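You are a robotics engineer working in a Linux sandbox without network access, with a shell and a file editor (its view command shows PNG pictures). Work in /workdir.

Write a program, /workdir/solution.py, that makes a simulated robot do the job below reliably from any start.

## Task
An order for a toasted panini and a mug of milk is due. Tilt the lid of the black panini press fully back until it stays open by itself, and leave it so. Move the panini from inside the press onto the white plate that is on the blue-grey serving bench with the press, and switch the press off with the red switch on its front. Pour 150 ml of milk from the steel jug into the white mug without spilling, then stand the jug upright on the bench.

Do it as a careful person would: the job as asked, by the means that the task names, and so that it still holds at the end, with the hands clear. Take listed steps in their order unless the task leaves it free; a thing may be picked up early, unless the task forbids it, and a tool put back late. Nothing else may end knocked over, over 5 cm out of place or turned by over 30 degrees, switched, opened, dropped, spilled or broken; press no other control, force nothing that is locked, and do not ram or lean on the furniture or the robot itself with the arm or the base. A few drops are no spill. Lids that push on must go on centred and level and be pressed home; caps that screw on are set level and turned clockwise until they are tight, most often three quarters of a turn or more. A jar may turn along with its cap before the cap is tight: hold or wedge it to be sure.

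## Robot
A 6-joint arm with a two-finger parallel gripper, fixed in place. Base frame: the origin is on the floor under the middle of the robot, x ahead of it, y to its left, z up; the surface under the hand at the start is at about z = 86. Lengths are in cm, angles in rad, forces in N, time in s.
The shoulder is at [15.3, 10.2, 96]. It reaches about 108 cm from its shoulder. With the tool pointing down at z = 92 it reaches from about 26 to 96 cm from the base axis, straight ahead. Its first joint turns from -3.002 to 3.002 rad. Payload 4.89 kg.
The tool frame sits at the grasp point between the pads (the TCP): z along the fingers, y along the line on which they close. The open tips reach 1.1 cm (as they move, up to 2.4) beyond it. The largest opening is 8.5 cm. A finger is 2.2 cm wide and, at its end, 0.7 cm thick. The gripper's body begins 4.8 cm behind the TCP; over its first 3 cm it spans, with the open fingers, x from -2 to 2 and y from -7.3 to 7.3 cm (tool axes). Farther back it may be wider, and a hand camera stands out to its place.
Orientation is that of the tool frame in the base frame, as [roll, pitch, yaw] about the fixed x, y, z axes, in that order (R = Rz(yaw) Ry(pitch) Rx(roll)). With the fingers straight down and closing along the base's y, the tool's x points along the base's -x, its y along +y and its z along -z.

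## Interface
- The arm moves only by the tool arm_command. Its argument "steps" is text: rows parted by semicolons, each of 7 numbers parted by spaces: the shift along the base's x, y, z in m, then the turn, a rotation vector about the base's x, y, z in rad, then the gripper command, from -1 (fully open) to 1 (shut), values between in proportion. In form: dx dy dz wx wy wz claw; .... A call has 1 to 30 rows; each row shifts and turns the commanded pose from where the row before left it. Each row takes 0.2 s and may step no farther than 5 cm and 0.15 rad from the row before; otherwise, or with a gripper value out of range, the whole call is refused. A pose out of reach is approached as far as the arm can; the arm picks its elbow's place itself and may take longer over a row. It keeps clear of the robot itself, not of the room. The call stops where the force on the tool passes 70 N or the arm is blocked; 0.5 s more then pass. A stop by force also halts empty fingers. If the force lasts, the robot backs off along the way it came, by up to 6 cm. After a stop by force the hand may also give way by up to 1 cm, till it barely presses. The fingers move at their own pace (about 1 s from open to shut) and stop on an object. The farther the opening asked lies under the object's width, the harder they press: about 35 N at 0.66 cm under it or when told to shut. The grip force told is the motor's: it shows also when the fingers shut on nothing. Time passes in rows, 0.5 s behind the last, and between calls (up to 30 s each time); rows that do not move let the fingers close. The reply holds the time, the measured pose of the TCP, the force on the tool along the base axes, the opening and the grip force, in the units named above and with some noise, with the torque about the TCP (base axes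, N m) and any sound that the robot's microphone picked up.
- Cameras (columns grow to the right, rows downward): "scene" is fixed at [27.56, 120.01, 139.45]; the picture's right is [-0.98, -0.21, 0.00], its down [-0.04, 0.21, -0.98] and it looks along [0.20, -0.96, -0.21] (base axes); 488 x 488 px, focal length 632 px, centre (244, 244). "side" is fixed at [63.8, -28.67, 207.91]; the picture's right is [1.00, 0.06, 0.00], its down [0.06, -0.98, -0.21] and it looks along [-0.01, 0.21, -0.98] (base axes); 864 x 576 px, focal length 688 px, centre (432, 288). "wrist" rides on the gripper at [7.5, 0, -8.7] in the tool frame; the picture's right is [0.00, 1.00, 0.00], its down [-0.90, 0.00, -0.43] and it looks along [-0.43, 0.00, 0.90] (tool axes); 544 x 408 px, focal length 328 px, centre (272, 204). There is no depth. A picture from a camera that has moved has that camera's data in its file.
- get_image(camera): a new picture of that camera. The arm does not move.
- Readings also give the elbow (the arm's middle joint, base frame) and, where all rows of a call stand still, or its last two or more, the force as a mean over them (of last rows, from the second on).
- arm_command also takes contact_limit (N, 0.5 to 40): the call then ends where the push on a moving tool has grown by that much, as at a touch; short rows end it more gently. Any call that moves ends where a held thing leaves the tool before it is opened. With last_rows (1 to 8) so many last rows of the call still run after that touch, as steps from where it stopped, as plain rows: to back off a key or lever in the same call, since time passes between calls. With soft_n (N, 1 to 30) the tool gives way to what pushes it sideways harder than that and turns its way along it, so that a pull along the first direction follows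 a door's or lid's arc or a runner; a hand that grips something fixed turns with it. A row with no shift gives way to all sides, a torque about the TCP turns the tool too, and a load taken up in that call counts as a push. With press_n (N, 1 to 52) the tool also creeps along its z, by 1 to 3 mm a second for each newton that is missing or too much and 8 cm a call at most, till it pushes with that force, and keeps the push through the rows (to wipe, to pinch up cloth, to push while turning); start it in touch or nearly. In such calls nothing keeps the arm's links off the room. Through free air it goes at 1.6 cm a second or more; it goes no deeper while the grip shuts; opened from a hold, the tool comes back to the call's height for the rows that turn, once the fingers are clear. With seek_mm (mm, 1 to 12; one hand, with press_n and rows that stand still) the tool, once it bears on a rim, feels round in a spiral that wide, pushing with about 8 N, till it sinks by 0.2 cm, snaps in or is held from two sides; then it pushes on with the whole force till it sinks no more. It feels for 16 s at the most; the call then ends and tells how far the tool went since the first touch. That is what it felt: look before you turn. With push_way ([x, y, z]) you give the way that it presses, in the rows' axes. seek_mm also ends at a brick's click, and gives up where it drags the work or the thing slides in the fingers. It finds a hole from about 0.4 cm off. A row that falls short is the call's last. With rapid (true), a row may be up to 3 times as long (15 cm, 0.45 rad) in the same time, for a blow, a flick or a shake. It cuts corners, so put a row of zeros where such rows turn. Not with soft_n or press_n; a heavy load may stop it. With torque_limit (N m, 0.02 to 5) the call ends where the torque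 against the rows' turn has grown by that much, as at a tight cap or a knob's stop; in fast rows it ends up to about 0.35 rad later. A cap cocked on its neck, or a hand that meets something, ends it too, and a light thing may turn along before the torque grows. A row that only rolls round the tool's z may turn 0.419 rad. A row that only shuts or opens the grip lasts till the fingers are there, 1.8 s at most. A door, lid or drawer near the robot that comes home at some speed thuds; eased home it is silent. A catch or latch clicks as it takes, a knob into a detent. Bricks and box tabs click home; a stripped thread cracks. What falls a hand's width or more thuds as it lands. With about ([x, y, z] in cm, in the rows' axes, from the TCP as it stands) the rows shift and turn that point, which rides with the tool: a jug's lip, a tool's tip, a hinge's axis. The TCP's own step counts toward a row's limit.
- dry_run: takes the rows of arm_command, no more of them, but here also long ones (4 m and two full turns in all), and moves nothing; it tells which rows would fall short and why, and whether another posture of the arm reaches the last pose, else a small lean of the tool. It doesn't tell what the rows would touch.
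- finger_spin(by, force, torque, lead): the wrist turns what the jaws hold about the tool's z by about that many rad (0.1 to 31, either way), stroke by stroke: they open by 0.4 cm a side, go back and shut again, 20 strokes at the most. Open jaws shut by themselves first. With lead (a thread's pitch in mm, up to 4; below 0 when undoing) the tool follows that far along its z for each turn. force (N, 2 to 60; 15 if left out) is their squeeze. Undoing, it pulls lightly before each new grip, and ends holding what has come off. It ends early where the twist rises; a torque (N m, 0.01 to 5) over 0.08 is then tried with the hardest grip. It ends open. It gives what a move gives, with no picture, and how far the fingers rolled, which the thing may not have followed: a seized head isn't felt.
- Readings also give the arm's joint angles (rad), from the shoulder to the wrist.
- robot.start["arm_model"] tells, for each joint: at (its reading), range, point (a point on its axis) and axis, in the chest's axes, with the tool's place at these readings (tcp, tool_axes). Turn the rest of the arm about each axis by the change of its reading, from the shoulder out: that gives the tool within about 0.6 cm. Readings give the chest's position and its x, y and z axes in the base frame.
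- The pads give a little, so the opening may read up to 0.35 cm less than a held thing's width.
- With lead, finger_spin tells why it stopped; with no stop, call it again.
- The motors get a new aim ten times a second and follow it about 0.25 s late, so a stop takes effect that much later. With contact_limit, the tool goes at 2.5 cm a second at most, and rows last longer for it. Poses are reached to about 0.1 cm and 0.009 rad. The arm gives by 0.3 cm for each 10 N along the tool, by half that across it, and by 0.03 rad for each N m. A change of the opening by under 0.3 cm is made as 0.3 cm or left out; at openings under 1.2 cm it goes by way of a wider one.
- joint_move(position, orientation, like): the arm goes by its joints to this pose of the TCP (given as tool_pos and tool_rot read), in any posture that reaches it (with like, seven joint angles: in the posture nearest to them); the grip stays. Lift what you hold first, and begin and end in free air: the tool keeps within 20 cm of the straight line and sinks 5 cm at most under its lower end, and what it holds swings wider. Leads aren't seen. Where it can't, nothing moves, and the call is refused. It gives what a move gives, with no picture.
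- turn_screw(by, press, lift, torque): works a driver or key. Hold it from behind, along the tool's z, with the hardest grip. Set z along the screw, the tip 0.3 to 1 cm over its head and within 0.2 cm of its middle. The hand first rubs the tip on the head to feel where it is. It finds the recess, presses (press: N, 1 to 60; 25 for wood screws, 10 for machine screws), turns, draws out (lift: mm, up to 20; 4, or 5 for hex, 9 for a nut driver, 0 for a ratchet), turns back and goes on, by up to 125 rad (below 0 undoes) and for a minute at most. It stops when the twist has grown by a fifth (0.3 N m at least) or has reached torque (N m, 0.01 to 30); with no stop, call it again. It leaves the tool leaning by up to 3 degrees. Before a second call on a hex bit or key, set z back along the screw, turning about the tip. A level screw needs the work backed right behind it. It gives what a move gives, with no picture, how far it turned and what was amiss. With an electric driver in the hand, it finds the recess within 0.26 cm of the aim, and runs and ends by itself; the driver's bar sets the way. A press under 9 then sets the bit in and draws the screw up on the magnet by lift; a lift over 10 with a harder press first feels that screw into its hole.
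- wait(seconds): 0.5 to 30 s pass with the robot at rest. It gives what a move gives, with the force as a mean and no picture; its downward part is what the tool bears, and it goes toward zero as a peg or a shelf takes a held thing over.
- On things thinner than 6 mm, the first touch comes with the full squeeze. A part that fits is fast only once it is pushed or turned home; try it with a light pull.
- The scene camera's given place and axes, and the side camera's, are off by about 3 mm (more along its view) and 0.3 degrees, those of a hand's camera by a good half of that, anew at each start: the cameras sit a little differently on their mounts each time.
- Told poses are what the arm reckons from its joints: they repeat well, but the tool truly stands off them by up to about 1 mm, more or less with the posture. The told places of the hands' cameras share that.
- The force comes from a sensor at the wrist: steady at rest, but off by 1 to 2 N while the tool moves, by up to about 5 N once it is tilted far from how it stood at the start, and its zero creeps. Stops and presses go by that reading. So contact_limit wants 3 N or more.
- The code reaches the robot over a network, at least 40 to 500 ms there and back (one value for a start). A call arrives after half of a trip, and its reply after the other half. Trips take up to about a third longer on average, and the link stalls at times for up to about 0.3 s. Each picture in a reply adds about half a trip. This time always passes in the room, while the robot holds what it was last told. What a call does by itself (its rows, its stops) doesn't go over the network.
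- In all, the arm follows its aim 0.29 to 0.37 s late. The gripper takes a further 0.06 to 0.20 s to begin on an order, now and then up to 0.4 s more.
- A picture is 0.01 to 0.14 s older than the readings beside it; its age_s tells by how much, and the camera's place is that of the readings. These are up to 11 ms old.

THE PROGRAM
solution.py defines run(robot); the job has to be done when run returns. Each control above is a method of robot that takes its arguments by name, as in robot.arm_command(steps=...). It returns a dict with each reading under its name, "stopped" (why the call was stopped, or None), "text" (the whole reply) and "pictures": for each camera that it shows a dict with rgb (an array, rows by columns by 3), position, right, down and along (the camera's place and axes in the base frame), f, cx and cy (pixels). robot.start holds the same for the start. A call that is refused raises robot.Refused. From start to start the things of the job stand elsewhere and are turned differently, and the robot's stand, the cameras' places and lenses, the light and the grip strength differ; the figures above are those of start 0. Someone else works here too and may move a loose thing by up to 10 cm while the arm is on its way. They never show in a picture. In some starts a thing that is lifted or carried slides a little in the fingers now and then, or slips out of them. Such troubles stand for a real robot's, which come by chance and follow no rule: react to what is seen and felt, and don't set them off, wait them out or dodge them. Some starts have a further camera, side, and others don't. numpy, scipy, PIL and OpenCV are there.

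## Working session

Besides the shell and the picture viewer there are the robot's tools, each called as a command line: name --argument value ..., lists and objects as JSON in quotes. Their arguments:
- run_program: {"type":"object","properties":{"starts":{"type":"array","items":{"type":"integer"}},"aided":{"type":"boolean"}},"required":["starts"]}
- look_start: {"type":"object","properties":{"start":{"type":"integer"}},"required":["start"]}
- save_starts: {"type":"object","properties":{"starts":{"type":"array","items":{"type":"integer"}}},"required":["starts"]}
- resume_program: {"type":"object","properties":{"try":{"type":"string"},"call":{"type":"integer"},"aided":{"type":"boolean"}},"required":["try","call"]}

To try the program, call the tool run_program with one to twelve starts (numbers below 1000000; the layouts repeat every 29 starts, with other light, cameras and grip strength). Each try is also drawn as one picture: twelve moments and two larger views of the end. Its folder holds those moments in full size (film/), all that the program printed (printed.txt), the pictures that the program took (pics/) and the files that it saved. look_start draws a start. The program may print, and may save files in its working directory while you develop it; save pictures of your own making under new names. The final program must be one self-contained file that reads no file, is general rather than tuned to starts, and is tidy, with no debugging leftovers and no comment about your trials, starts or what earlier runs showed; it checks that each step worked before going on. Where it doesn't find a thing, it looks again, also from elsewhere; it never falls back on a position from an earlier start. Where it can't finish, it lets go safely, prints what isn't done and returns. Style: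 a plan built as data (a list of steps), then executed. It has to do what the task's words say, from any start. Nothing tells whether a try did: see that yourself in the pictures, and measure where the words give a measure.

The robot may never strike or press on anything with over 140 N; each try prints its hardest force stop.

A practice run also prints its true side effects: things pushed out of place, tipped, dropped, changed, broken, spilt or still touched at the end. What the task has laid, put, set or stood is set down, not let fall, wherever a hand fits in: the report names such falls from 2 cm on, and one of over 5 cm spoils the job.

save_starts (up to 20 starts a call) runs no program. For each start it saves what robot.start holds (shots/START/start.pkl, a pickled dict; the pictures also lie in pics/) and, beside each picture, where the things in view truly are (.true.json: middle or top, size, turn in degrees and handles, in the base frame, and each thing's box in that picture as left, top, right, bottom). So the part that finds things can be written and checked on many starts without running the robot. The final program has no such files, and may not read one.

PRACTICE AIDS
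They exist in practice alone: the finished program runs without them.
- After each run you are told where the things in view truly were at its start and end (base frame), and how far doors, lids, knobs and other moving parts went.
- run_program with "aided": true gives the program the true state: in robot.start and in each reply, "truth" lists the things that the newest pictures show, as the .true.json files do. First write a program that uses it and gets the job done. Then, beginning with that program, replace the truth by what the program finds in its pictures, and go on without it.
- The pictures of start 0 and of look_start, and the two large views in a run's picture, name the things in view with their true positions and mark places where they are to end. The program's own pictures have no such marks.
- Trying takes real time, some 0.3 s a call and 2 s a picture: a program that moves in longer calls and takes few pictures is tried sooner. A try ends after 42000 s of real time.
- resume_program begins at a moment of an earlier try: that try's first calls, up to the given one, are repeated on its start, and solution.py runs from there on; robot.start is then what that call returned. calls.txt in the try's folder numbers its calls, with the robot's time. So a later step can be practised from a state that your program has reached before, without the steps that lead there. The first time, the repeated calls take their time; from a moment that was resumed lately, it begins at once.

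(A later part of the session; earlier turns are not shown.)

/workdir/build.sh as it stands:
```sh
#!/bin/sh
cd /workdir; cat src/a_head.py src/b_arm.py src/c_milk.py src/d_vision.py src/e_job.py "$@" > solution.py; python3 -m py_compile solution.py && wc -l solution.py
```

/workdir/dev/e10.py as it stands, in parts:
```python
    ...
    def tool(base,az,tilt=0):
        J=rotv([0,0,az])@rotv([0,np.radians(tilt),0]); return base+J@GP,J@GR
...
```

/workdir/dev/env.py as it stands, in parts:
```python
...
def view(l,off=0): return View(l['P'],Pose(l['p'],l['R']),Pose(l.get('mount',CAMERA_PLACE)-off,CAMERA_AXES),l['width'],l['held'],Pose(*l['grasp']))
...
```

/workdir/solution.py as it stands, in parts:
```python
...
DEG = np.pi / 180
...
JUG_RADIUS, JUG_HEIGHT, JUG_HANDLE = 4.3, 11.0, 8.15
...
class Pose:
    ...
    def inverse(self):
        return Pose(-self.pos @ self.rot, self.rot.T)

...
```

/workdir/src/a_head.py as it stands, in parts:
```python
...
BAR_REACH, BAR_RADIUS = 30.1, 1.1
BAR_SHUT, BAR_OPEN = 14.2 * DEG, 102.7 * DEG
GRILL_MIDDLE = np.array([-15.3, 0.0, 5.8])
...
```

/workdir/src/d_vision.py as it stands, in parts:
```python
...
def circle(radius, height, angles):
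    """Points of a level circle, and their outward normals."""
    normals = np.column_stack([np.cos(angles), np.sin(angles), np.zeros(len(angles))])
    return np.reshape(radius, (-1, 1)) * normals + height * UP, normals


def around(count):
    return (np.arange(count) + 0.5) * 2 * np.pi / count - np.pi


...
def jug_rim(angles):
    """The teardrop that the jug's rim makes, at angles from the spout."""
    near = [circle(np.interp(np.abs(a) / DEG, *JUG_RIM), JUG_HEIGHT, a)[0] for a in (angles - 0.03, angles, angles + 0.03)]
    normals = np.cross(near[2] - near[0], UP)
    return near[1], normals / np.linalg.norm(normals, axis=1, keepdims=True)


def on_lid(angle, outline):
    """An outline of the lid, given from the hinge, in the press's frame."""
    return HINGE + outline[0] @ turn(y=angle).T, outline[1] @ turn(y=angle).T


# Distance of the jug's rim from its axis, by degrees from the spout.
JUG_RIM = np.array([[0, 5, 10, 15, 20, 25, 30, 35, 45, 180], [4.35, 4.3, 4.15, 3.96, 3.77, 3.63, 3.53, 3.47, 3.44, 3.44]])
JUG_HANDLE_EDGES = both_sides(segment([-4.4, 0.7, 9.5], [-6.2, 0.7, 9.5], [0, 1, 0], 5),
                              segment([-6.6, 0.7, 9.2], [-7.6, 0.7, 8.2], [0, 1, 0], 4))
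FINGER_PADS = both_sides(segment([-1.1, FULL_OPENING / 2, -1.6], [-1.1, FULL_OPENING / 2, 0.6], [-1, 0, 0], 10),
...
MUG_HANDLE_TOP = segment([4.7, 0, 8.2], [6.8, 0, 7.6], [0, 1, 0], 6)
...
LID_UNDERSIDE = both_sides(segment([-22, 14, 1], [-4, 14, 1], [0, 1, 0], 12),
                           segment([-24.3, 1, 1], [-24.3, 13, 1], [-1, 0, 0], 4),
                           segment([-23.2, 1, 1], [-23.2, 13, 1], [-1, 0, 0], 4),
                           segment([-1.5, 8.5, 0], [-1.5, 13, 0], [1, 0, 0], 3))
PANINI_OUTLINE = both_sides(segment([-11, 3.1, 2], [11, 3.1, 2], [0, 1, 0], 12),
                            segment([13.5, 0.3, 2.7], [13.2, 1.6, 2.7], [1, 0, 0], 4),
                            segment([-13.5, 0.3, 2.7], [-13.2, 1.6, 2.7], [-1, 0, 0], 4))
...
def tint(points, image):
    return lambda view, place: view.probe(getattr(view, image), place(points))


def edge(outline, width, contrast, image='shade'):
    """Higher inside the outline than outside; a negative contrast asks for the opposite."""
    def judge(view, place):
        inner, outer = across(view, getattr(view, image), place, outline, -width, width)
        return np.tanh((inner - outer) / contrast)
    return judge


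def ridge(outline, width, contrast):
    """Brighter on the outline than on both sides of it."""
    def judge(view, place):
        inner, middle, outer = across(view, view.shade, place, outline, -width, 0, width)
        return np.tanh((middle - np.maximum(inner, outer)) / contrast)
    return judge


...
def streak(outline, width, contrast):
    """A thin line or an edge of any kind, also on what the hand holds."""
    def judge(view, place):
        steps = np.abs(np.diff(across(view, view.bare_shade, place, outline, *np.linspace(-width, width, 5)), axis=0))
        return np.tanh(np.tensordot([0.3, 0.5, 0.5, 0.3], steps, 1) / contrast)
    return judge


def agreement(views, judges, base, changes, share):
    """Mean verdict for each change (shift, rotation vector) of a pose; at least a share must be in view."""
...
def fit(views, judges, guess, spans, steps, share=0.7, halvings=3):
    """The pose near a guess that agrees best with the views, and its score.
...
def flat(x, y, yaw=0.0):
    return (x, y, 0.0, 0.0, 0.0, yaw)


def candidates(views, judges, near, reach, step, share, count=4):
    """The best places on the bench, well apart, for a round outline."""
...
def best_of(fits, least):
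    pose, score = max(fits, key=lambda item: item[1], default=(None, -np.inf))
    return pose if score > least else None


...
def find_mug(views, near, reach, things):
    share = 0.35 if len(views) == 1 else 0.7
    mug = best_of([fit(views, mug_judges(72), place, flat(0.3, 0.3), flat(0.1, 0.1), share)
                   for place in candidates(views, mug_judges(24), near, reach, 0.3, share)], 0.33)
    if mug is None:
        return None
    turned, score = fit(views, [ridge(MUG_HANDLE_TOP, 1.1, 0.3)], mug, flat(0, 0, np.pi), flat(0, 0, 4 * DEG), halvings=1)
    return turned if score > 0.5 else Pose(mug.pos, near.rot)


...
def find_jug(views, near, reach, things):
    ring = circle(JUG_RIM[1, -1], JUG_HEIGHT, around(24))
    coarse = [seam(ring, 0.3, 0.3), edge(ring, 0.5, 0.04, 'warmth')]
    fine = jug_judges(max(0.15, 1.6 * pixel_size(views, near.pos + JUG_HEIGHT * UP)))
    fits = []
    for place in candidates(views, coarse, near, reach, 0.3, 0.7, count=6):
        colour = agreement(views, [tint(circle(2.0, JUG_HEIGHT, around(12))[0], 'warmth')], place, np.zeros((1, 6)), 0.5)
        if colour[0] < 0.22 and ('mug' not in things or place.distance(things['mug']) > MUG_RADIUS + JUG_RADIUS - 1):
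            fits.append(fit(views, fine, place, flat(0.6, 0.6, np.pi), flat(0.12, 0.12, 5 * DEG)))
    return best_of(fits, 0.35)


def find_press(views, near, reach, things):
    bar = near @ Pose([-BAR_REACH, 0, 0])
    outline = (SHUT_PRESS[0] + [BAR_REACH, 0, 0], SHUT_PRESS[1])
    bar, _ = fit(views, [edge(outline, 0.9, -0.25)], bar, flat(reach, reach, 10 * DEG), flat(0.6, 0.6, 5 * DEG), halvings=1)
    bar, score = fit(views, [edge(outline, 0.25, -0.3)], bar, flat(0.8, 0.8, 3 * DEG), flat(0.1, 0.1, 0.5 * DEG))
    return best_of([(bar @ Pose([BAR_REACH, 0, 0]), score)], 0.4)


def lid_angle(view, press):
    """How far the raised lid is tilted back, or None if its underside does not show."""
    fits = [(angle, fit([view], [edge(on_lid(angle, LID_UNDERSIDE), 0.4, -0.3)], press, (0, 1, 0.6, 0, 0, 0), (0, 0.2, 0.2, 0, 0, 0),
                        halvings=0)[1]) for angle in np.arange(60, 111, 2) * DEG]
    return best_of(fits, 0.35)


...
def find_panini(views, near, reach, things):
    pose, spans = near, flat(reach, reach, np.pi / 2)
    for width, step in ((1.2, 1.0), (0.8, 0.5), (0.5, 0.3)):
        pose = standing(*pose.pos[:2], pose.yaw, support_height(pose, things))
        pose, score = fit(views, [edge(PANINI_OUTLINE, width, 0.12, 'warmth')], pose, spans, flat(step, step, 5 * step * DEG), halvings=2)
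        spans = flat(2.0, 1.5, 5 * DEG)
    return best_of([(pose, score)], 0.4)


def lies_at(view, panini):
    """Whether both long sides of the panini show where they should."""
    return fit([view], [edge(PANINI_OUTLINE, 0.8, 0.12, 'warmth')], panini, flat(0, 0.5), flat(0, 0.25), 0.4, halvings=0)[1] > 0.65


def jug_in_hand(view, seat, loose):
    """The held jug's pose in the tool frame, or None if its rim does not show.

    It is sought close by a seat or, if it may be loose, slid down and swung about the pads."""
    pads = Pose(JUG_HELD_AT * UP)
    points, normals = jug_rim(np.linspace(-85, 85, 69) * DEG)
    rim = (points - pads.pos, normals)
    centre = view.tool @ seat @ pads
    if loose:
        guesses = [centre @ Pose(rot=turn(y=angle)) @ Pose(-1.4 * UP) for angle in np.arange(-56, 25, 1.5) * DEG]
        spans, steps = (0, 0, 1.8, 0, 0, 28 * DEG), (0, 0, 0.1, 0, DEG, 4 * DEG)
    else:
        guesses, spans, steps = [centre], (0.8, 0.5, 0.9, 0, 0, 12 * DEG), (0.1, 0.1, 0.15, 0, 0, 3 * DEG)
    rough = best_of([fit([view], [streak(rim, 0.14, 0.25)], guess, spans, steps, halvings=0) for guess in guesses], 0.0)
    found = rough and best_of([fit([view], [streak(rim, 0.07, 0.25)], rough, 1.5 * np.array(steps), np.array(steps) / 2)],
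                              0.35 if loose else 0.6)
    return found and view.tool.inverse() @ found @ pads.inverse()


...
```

```bash
cd /workdir && sed -n 361,700p src/e_job.py
```

```text
            self.check_held()
            seen = self.spot('plate', self.look(), 4.0)
            if seen is not None and seen.distance(plate) < 1.0:
                break
            self.arm.move(goal.raised(11), step=2)
        else:
            raise Trouble('the plate did not stay where it was seen')
        for _ in range(3):
            if not self.arm.feel(goal.raised(-1.2), 3) or self.arm.pose.pos[2] < goal.pos[2] + 0.5:
                break
        self.release()

    def serve_panini(self):
        if self.held != 'panini':
            self.locate('plate')
            self.take_panini()
        self.put_panini()

    def panini_is_served(self):
        panini = self.locate('panini')
        plate = self.spot('plate', self.look(), 14.0) or self.locate('plate')
        return panini.distance(plate) < 3.5

    # -- the switch

    def see_switch(self):
        """The rocker's pose, and whether the lamp beside it is lit."""
        press = self.things['press']
        for back, side in ((14, 0), (19, 0), (14, -5), (14, 5)):
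            view = self.look_from([camera_pose(press(LAMP + [-back, side, 24]), press(LAMP + [-1, side, 0]))])
            rocker, lit = find_switch(view, press) if view else (None, False)
            if rocker:
                return rocker, lit
        raise Trouble('the switch was not found')

    def switch_off(self):
        rocker, lit = self.see_switch()
        if not lit:
            return
        rot = axes([np.sin(22 * DEG), 0, -np.cos(22 * DEG)], [-1, 0, 0])
        tip = rot @ [-1.1, 0, 2.4]
        before, pressed = (rocker @ Pose([x, 0, 0.6] - tip, rot) for x in (-2.0, 0.9))
        self.arm.opening = 0.0
        self.travel(before.raised(12))
        self.arm.move(before.raised(2), step=3)
        self.arm.move(before, step=1)
        self.arm.feel(pressed, self.switch_force, step=0.15)
        self.switch_force = min(1.45 * self.switch_force, 40.0)
        self.arm.move(before, step=1)
        self.arm.move(before.raised(12), step=3)
        self.arm.opening = FULL_OPENING

    def press_is_off(self):
        return not self.see_switch()[1]

    # -- the jug

    def measure(self, vessel, least, most):
        """Millilitres in the standing jug or mug, from slanted looks at its inner wall."""
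        pose = self.locate(vessel)
        mouth = pose.pos + INSIDE[vessel][0, -1] * UP
        poses = [camera_pose(mouth - 8.5 * heading(way) + 13.6 * UP, mouth - 1.5 * UP, heading(way))
                 for way in np.arctan2(pose.pos[1], pose.pos[0]) + np.array([-145, -55, 35, 125]) * DEG]
        views = [self.look_from([pose]) for pose in poses]
        amount = milk_in(vessel, [view for view in views if view], pose, least, most)
        if amount is None:
            raise Trouble('the level in the %s could not be seen' % vessel)
        return amount

    def take_jug(self):
        jug = self.things['jug']
        # The body is round, so the hand may sit a little askew where its last joint needs that.
        for skew in (0, 4, -4, 8, -8, 12, -12):
            offset = Pose(rot=turn(z=skew * DEG)) @ JUG_GRIP
            if path_clearance([(jug @ offset).raised(h) for h in (8, 4, 0)], self.blocks(['jug'])) > 0.3:
                break
        else:
            raise Trouble('the jug stands where the hand cannot take it')
        self.arm.opening = FULL_OPENING
        self.travel((jug @ offset).raised(8))
        seen = self.spot('jug', self.look(), 3.0)
        if seen is None or seen.distance(jug) > 0.8:
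            raise Trouble('the jug has moved')
        jug = self.things['jug'] = Pose(seen.pos, jug.rot)
        grip = jug @ offset
        self.arm.move(grip.raised(6), step=2)
        touched = self.arm.feel(grip.raised(1), 3, step=0.5) or self.arm.feel(grip.raised(-0.7), 3, step=0.25)
        settled = touched and self.arm.pose.pos[2] < grip.pos[2] + 0.15
        if not settled or jug_in_hand(self.look(), self.arm.pose.inverse() @ jug, loose=False) is None:
            self.arm.move(grip.raised(8), step=2)
            raise Trouble('the fingers did not settle round the jug')
        self.arm.grip(0.0)
        self.arm.wait(0.5)
        self.held, self.grasp, self.jug_home = 'jug', self.arm.pose.inverse() @ jug, jug
        self.seat = None if self.hand_is_empty() else jug_in_hand(self.look(), self.grasp, loose=False)
        self.seat_width = self.arm.width
        if self.seat is None:
            self.release()
            raise Trouble('the jug does not sit in the hand as it should')
        self.arm.move(self.arm.pose.raised(2.2), step=0.6)

    def jug_has_slid(self, view):
        """Whether the jug has shifted in the fingers; if so, the grasp is corrected."""
        self.check_held()
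        seat = jug_in_hand(view, self.seat, loose=True)
        if seat is None:
            return True
        # The jug tapers, so a true slide along it also shows in the opening.
        slack = 0.35 if abs(self.arm.width - self.seat_width) > 0.05 else 0.7
        swung = seat.rot[:, 2] @ self.seat.rot[:, 2] < np.cos(2.5 * DEG)
        if not swung and np.linalg.norm(seat(JUG_LIP) - self.seat(JUG_LIP)) < slack:
            return False
        self.grasp = seat @ self.seat.inverse() @ self.grasp
        self.seat, self.seat_width = seat, self.arm.width
        return True

    def plan_carry(self, goal, budget=np.inf):
        """Cost and tool poses of the best free way for the jug to a pose."""
        start, blocks, load = self.arm.pose @ self.grasp, self.blocks(), self.load()
        ends = [path_clearance([self.holding_at(pose)], blocks, load) for pose in (start, goal)]
        wanted = min(2.0, *ends) - 0.4
        for cost, way in carries(start, goal):
            if cost >= budget:
                break
            poses = [self.holding_at(pose) for pose in way]
            if path_clearance(poses[::2] + poses[-1:], blocks, load) >= wanted > -np.inf:
                return cost, poses
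        return np.inf, None

    def plan_pour(self, ready, last):
        """The best way to pour up to the tilt `last`, and the tool poses that lead to its start."""
        mug, blocks, load = self.things['mug'], self.blocks(), self.load()
        toward = np.arctan2(*(mug.pos - (self.arm.pose @ self.grasp).pos)[1::-1])
        best = (np.inf, None)
        for aside in sorted(np.arange(-180, 180, 10) * DEG, key=abs):
            for lift in (2.0, 4.5, 7.0):
                pour = Pour(mug, toward + aside, lift, ready)
                poses = [self.holding_at(pour.jug_at(tilt)) for tilt in np.linspace(0, last, 16)]
                if path_clearance(poses, blocks, load) < 0.4:
                    continue
                room = path_clearance(poses, self.blocks(['mug']), load)
                handle = abs(wrapped(pour.direction + np.pi - mug.yaw))
                overhang = max(0.0, min(mug.pos[0], self.jug_home.pos[0]) - pour.jug_at(0).pos[0])
                cost = 1.5 * lift + 2 * abs(aside) + overhang + 4 * max(0.0, 2.5 - room) + 20 * max(0.0, 1.2 - handle)
                more, way = self.plan_carry(pour.jug_at(0), best[0] - cost)
                if cost + more < best[0]:
                    best = (cost + more, (pour, way))
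        if best[1] is None:
            raise Trouble('there is no free way to pour into the mug')
        return best[1]

    def mug_is_in_place(self):
        """With the jug beside or over the mug, see that both are where they should be."""
        view, mug = self.look(), self.things['mug']
        if self.jug_has_slid(view):
            raise Trouble('the jug has slid in the fingers')
        seen = self.spot('mug', view, 3.0)
        return seen is not None and seen.distance(mug) < 0.8

    def tilt_jug(self, goal, rate):
        """Tilt the jug along the planned pour, by `rate` for each row, as far as the arm can follow."""
        rot = (self.arm.pose @ self.grasp).rot
        now = np.arctan2(rot[:, 2] @ heading(self.pour.direction), rot[2, 2])
        tilts = np.linspace(now, goal, int(abs(goal - now) / rate) + 2)[1:]
        ways = [[self.holding_at(self.pour.jug_at(tilt).raised(lift)) for tilt in tilts]
                for lift in ((0,) if goal > now else (0, 1, 2, 4, 6, 8))]
        ways = [list(takewhile(lambda pose: reachable(pose) is not None, way)) for way in ways]
        # On the way back after a slide, the hand may need more height to clear the mug.
        self.arm.follow(max(ways, key=lambda way: min(0.2, path_clearance(way, self.blocks(), self.load()))), step=1.2)

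    def bring_jug_over_mug(self, ready, last):
        """Bring the lip over the mug with no milk running yet, following the mug if that has been moved."""
        for _ in range(4):
            pour, way = self.plan_pour(ready, last)
            self.arm.follow(way)
            if self.mug_is_in_place():
                self.pour = pour._replace(mug=self.things['mug'])
                self.tilt_jug(ready, 2.5 * DEG)
                if self.mug_is_in_place():
                    return
                self.right_jug()
            self.locate('mug')
        raise Trouble('the mug did not stay where it was seen')

    def right_jug(self):
        """Tilt the jug back from a pour until it is upright."""
        if self.jug_has_slid(self.look()):
            self.poured_in_full = False
        if (self.arm.pose @ self.grasp).rot[2, 2] < np.cos(self.pour.ready + 2 * DEG):
            self.tilt_jug(self.pour.ready, 1.5 * DEG)
            if self.jug_has_slid(self.look()):
                self.poured_in_full = False
        self.tilt_jug(0.0, 3 * DEG)
        self.pour = None

    def places_for_jug(self):
        """Where the jug came from, then other free places from which it could be taken again."""
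        home, blocks = self.jug_home, self.blocks()
        if clearance(placed(home, LOADS['jug']), self.blocks(['utensils'])) > 1.0:
            yield home
        # The bench reaches at least as far as the things that stand on it.
        xs, ys, _ = np.transpose([home.pos, self.things['mug'].pos, self.things['plate'].pos])
        spots = [home.pos[:2], *product(min(xs) + np.arange(0, 25, 4), np.arange(max(ys), min(ys), -4))]
        places = [standing(x, y, home.yaw + spin) for x, y in spots for spin in np.arange(-150, 181, 30) * DEG]
        for place in sorted(places, key=lambda place: place.distance(home) + 6 * abs(wrapped(place.yaw - home.yaw))):
            if clearance(placed(place, LOADS['jug']), blocks) > 3.0:
                if path_clearance([(place @ JUG_GRIP).raised(h) for h in (8, 0)], blocks) > 1.0:
                    yield place

    def way_to_stand_jug(self):
        """The first place for the jug that the hand can get it to, and the way there."""
        blocks = self.blocks(['utensils'])
        places = (place for place in self.places_for_jug()
                  if path_clearance([self.holding_at(place.raised(h)) for h in (8, 0)], blocks) > 0.2)
        for place in islice(places, 20):
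            way = self.plan_carry(place.raised(2.2))[1]
            if way is not None:
                return place, way
        raise Trouble('there is no free place for the jug')

    def stand_jug(self):
        if self.held != 'jug':
            return
        if self.pour:
            self.right_jug()
        self.jug_has_slid(self.look())
        place, way = self.way_to_stand_jug()
        self.arm.follow(way)
        if self.jug_has_slid(self.look()):
            self.arm.move(self.holding_at(place.raised(2)), step=1, swing_step=0.04)
        for depth in (0.8, 1.6):
            if self.arm.feel(self.holding_at(place.raised(-depth)), 4, step=0.25):
                break
        self.release()

    def jug_stands(self):
        return self.held is None and self.locate('jug') is not None

    def pour_milk(self):
        """Tilt the jug until it keeps only the milk that is to spare."""
        if self.milk_is_poured():
            return
        if self.spare is None:
            self.spare = self.measure('jug', MILK_ML - 20, 330.0) - MILK_ML
        self.locate('mug')
        self.locate('jug')
        brink = tilt_that_leaves(self.spare + MILK_ML - self.in_mug) - 10 * DEG
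        ready, last = min(brink, 48 * DEG), tilt_that_leaves(self.spare)
        self.take_jug()
        self.bring_jug_over_mug(ready, last + 2 * DEG)
        self.gauged = False
        if brink > ready + 3 * DEG:
            self.tilt_jug(brink, 2 * DEG)
        self.tilt_jug(last, DEG)
        self.arm.wait(3)
        self.poured_in_full = True
        self.stand_jug()

    def milk_is_poured(self):
        self.stand_jug()
        if not self.gauged:
            self.in_mug, self.gauged = self.measure('mug', self.in_mug - 5, MILK_ML + 40), True
            if self.poured_in_full:
                # The jug held less than it seemed to.
                self.spare -= np.clip(MILK_ML - self.in_mug, 0.0, 5.0)
            self.poured_in_full = False
        return self.in_mug > MILK_ML - MILK_SHORTFALL

    # -- ending and starting over

    def recover(self):
        """After trouble, draw back from what has slipped, and stand the jug down to take it anew."""
        if self.held:
            self.arm.wait(1.5)
            if self.hand_is_empty():
                self.release()
            self.stand_jug()

    def let_go(self):
        """Lower whatever is still held until it rests, and let go of it."""
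        if self.held:
            if self.pour:
                self.right_jug()
            height = (self.arm.pose @ self.grasp).pos[2] - BENCH
            self.arm.feel(self.arm.pose.raised(-height - 1), 4, step=0.5)
            self.release()
        self.withdraw()

    def withdraw(self):
        self.travel(camera_pose(np.array([46.0, 0.0, BENCH + 45]), [46.0, 0.0, BENCH]))


Step = namedtuple('Step', 'what act check tries')

PLAN = [
    Step('align the camera', Job.align_camera, None, 2),
    Step('find the things on the bench', Job.survey, None, 2),
    Step('tilt the lid fully back', Job.open_lid, Job.lid_is_open, 3),
    Step('move the panini onto the plate', Job.serve_panini, Job.panini_is_served, 6),
    Step('switch the press off', Job.switch_off, Job.press_is_off, 4),
    Step('pour the milk into the mug', Job.pour_milk, Job.milk_is_poured, 14),
    Step('stand the jug on the bench', Job.stand_jug, Job.jug_stands, 2),
    Step('take the hand clear', Job.withdraw, None, 2),
]


def succeeds(job, what, *actions):
    """Run the actions in turn; tells whether they all ran without trouble and no check failed."""
    try:
        return all(action(job) in (None, True) for action in actions if action)
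    except (Trouble, job.robot.Refused) as trouble:
        print('%s: %s' % (what, trouble))
        return False


def attempt(job, step):
    """Do a step until its check passes; tells whether it did."""
    for _ in range(step.tries):
        if succeeds(job, step.what, step.act, step.check):
            return True
        succeeds(job, 'recover', Job.recover)
    return False


def run(robot):
    job = Job(robot)
    for index, step in enumerate(PLAN):
        if not attempt(job, step):
            succeeds(job, 'let go', Job.let_go)
            print('NOT DONE: ' + '; '.join(later.what for later in PLAN[index:]))
            return
        print('done: ' + step.what)
    print('The mug holds about %.0f ml.' % job.in_mug)
```

```bash
cd /workdir && cp solution.py /tmp/before.py && python3 - <<'EOF'
import re
p='src/d_vision.py'
s=open(p).read()
def rep(a,b):
    global s
    assert s.count(a)==1,(a,s.count(a))
    s=s.replace(a,b)
rep("""    near = [circle(np.interp(np.abs(a) / DEG, *JUG_RIM), JUG_HEIGHT, a)[0] for a in (angles - 0.03, angles, angles + 0.03)]
""","""    near = [circle(np.interp(np.abs(a) / DEG, *JUG_RIM), JUG_HEIGHT, a)[0]
            for a in (angles - 0.03, angles, angles + 0.03)]
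""")
rep("""JUG_RIM = np.array([[0, 5, 10, 15, 20, 25, 30, 35, 45, 180], [4.35, 4.3, 4.15, 3.96, 3.77, 3.63, 3.53, 3.47, 3.44, 3.44]])
""","""JUG_RIM = np.array([[0, 5, 10, 15, 20, 25, 30, 35, 45, 180],
                    [4.35, 4.3, 4.15, 3.96, 3.77, 3.63, 3.53, 3.47, 3.44, 3.44]])
""")
rep("""    turned, score = fit(views, [ridge(MUG_HANDLE_TOP, 1.1, 0.3)], mug, flat(0, 0, np.pi), flat(0, 0, 4 * DEG), halvings=1)
""","""    turned, score = fit(views, [ridge(MUG_HANDLE_TOP, 1.1, 0.3)], mug,
                        flat(0, 0, np.pi), flat(0, 0, 4 * DEG), halvings=1)
""")
rep("""    fits = []
    for place in candidates(views, coarse, near, reach, 0.3, 0.7, count=6):
        colour = agreement(views, [tint(circle(2.0, JUG_HEIGHT, around(12))[0], 'warmth')], place, np.zeros((1, 6)), 0.5)
""","""    mouth = [tint(circle(2.0, JUG_HEIGHT, around(12))[0], 'warmth')]
    fits = []
    for place in candidates(views, coarse, near, reach, 0.3, 0.7, count=6):
        colour = agreement(views, mouth, place, np.zeros((1, 6)), 0.5)
""")
rep("""    bar, _ = fit(views, [edge(outline, 0.9, -0.25)], bar, flat(reach, reach, 10 * DEG), flat(0.6, 0.6, 5 * DEG), halvings=1)
""","""    bar, _ = fit(views, [edge(outline, 0.9, -0.25)], bar,
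                 flat(reach, reach, 10 * DEG), flat(0.6, 0.6, 5 * DEG), halvings=1)
""")
rep("""    fits = [(angle, fit([view], [edge(on_lid(angle, LID_UNDERSIDE), 0.4, -0.3)], press, (0, 1, 0.6, 0, 0, 0), (0, 0.2, 0.2, 0, 0, 0),
                        halvings=0)[1]) for angle in np.arange(60, 111, 2) * DEG]
    return best_of(fits, 0.35)
""","""    def score(angle):
        judges = [edge(on_lid(angle, LID_UNDERSIDE), 0.4, -0.3)]
        return fit([view], judges, press, (0, 1, 0.6, 0, 0, 0), (0, 0.2, 0.2, 0, 0, 0), halvings=0)[1]

    return best_of([(angle, score(angle)) for angle in np.arange(60, 111, 2) * DEG], 0.35)
""")
rep("""        pose, score = fit(views, [edge(PANINI_OUTLINE, width, 0.12, 'warmth')], pose, spans, flat(step, step, 5 * step * DEG), halvings=2)
""","""        pose, score = fit(views, [edge(PANINI_OUTLINE, width, 0.12, 'warmth')], pose,
                          spans, flat(step, step, 5 * step * DEG), halvings=2)
""")
rep("""    return fit([view], [edge(PANINI_OUTLINE, 0.8, 0.12, 'warmth')], panini, flat(0, 0.5), flat(0, 0.25), 0.4, halvings=0)[1] > 0.65
""","""    judges = [edge(PANINI_OUTLINE, 0.8, 0.12, 'warmth')]
    return fit([view], judges, panini, flat(0, 0.5), flat(0, 0.25), 0.4, halvings=0)[1] > 0.65
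""")
rep("""    found = rough and best_of([fit([view], [streak(rim, 0.07, 0.25)], rough, 1.5 * np.array(steps), np.array(steps) / 2)],
                              0.35 if loose else 0.6)
    return found and view.tool.inverse() @ found @ pads.inverse()
""","""    if rough is None:
        return None
    found, score = fit([view], [streak(rim, 0.07, 0.25)], rough, 1.5 * np.array(steps), np.array(steps) / 2)
    return view.tool.inverse() @ found @ pads.inverse() if score > (0.35 if loose else 0.6) else None
""")
open(p,'w').write(s)
EOF
./build.sh && awk 'length>120{print FNR": "length}' solution.py
python3 -m pyflakes solution.py 2>&1 | head; python3 - <<'EOF'
import ast,re
src=open('/workdir/solution.py').read()
t=ast.parse(src)
names=set()
for n in ast.walk(t):
    if isinstance(n,(ast.FunctionDef,ast.ClassDef)): names.add(n.name)
for n in t.body:
    if isinstance(n,ast.Assign):
        for x in ast.walk(n):
            if isinstance(x,ast.Name) and isinstance(x.ctx,ast.Store): names.add(x.id)
    if isinstance(n,(ast.Import,ast.ImportFrom)):
        for a in n.names: names.add(a.asname or a.name)
print('used once:',[n for n in sorted(names) if len(re.findall(r'\b%s\b'%re.escape(n),src))<2])
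print([ (i+1,l) for i,l in enumerate(src.split('\n')) if re.search(r'open\(|pickle|truth|trial|debug|TODO|start [0-9]',l)])
EOF
diff /tmp/before.py solution.py | head -80
```

```text
1435 solution.py
python3.13: No module named pyflakes
used once: ['BAR_OPEN', '__call__', '__matmul__', 'run']
[(1017, '    def lid_is_open(self):')]
396c396,397
<     near = [circle(np.interp(np.abs(a) / DEG, *JUG_RIM), JUG_HEIGHT, a)[0] for a in (angles - 0.03, angles, angles + 0.03)]
---
>     near = [circle(np.interp(np.abs(a) / DEG, *JUG_RIM), JUG_HEIGHT, a)[0]
>             for a in (angles - 0.03, angles, angles + 0.03)]
407c408,409
< JUG_RIM = np.array([[0, 5, 10, 15, 20, 25, 30, 35, 45, 180], [4.35, 4.3, 4.15, 3.96, 3.77, 3.63, 3.53, 3.47, 3.44, 3.44]])
---
> JUG_RIM = np.array([[0, 5, 10, 15, 20, 25, 30, 35, 45, 180],
>                     [4.35, 4.3, 4.15, 3.96, 3.77, 3.63, 3.53, 3.47, 3.44, 3.44]])
611c613,614
<     turned, score = fit(views, [ridge(MUG_HANDLE_TOP, 1.1, 0.3)], mug, flat(0, 0, np.pi), flat(0, 0, 4 * DEG), halvings=1)
---
>     turned, score = fit(views, [ridge(MUG_HANDLE_TOP, 1.1, 0.3)], mug,
>                         flat(0, 0, np.pi), flat(0, 0, 4 * DEG), halvings=1)
623a627
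>     mouth = [tint(circle(2.0, JUG_HEIGHT, around(12))[0], 'warmth')]
626c630
<         colour = agreement(views, [tint(circle(2.0, JUG_HEIGHT, around(12))[0], 'warmth')], place, np.zeros((1, 6)), 0.5)
---
>         colour = agreement(views, mouth, place, np.zeros((1, 6)), 0.5)
635c639,640
<     bar, _ = fit(views, [edge(outline, 0.9, -0.25)], bar, flat(reach, reach, 10 * DEG), flat(0.6, 0.6, 5 * DEG), halvings=1)
---
>     bar, _ = fit(views, [edge(outline, 0.9, -0.25)], bar,
>                  flat(reach, reach, 10 * DEG), flat(0.6, 0.6, 5 * DEG), halvings=1)
642,644c647,651
<     fits = [(angle, fit([view], [edge(on_lid(angle, LID_UNDERSIDE), 0.4, -0.3)], press, (0, 1, 0.6, 0, 0, 0), (0, 0.2, 0.2, 0, 0, 0),
<                         halvings=0)[1]) for angle in np.arange(60, 111, 2) * DEG]
<     return best_of(fits, 0.35)
---
>     def score(angle):
>         judges = [edge(on_lid(angle, LID_UNDERSIDE), 0.4, -0.3)]
>         return fit([view], judges, press, (0, 1, 0.6, 0, 0, 0), (0, 0.2, 0.2, 0, 0, 0), halvings=0)[1]
> 
>     return best_of([(angle, score(angle)) for angle in np.arange(60, 111, 2) * DEG], 0.35)
670c677,678
<         pose, score = fit(views, [edge(PANINI_OUTLINE, width, 0.12, 'warmth')], pose, spans, flat(step, step, 5 * step * DEG), halvings=2)
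---
>         pose, score = fit(views, [edge(PANINI_OUTLINE, width, 0.12, 'warmth')], pose,
>                           spans, flat(step, step, 5 * step * DEG), halvings=2)
677c685,686
<     return fit([view], [edge(PANINI_OUTLINE, 0.8, 0.12, 'warmth')], panini, flat(0, 0.5), flat(0, 0.25), 0.4, halvings=0)[1] > 0.65
---
>     judges = [edge(PANINI_OUTLINE, 0.8, 0.12, 'warmth')]
>     return fit([view], judges, panini, flat(0, 0.5), flat(0, 0.25), 0.4, halvings=0)[1] > 0.65
694,696c703,706
<     found = rough and best_of([fit([view], [streak(rim, 0.07, 0.25)], rough, 1.5 * np.array(steps), np.array(steps) / 2)],
<                               0.35 if loose else 0.6)
<     return found and view.tool.inverse() @ found @ pads.inverse()
---
>     if rough is None:
>         return None
>     found, score = fit([view], [streak(rim, 0.07, 0.25)], rough, 1.5 * np.array(steps), np.array(steps) / 2)
>     return view.tool.inverse() @ found @ pads.inverse() if score > (0.35 if loose else 0.6) else None
```

```bash
cd /workdir && sed -i 's/^BAR_SHUT, BAR_OPEN = 14.2 \* DEG, 102.7 \* DEG$/BAR_SHUT = 14.2 * DEG/' src/a_head.py && ./build.sh && grep -n "BAR_SHUT\|BAR_OPEN" solution.py && tail -5 solution.py && md5sum solution.py
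```

```text
1435 solution.py
29:BAR_SHUT = 14.2 * DEG
999:        start, arc = self.at_bar(BAR_SHUT, 45 * DEG), self.lid_arc()
            succeeds(job, 'let go', Job.let_go)
            print('NOT DONE: ' + '; '.join(later.what for later in PLAN[index:]))
            return
        print('done: ' + step.what)
    print('The mug holds about %.0f ml.' % job.in_mug)
d7688fca151f99f107a5a672909397d7  solution.py
```

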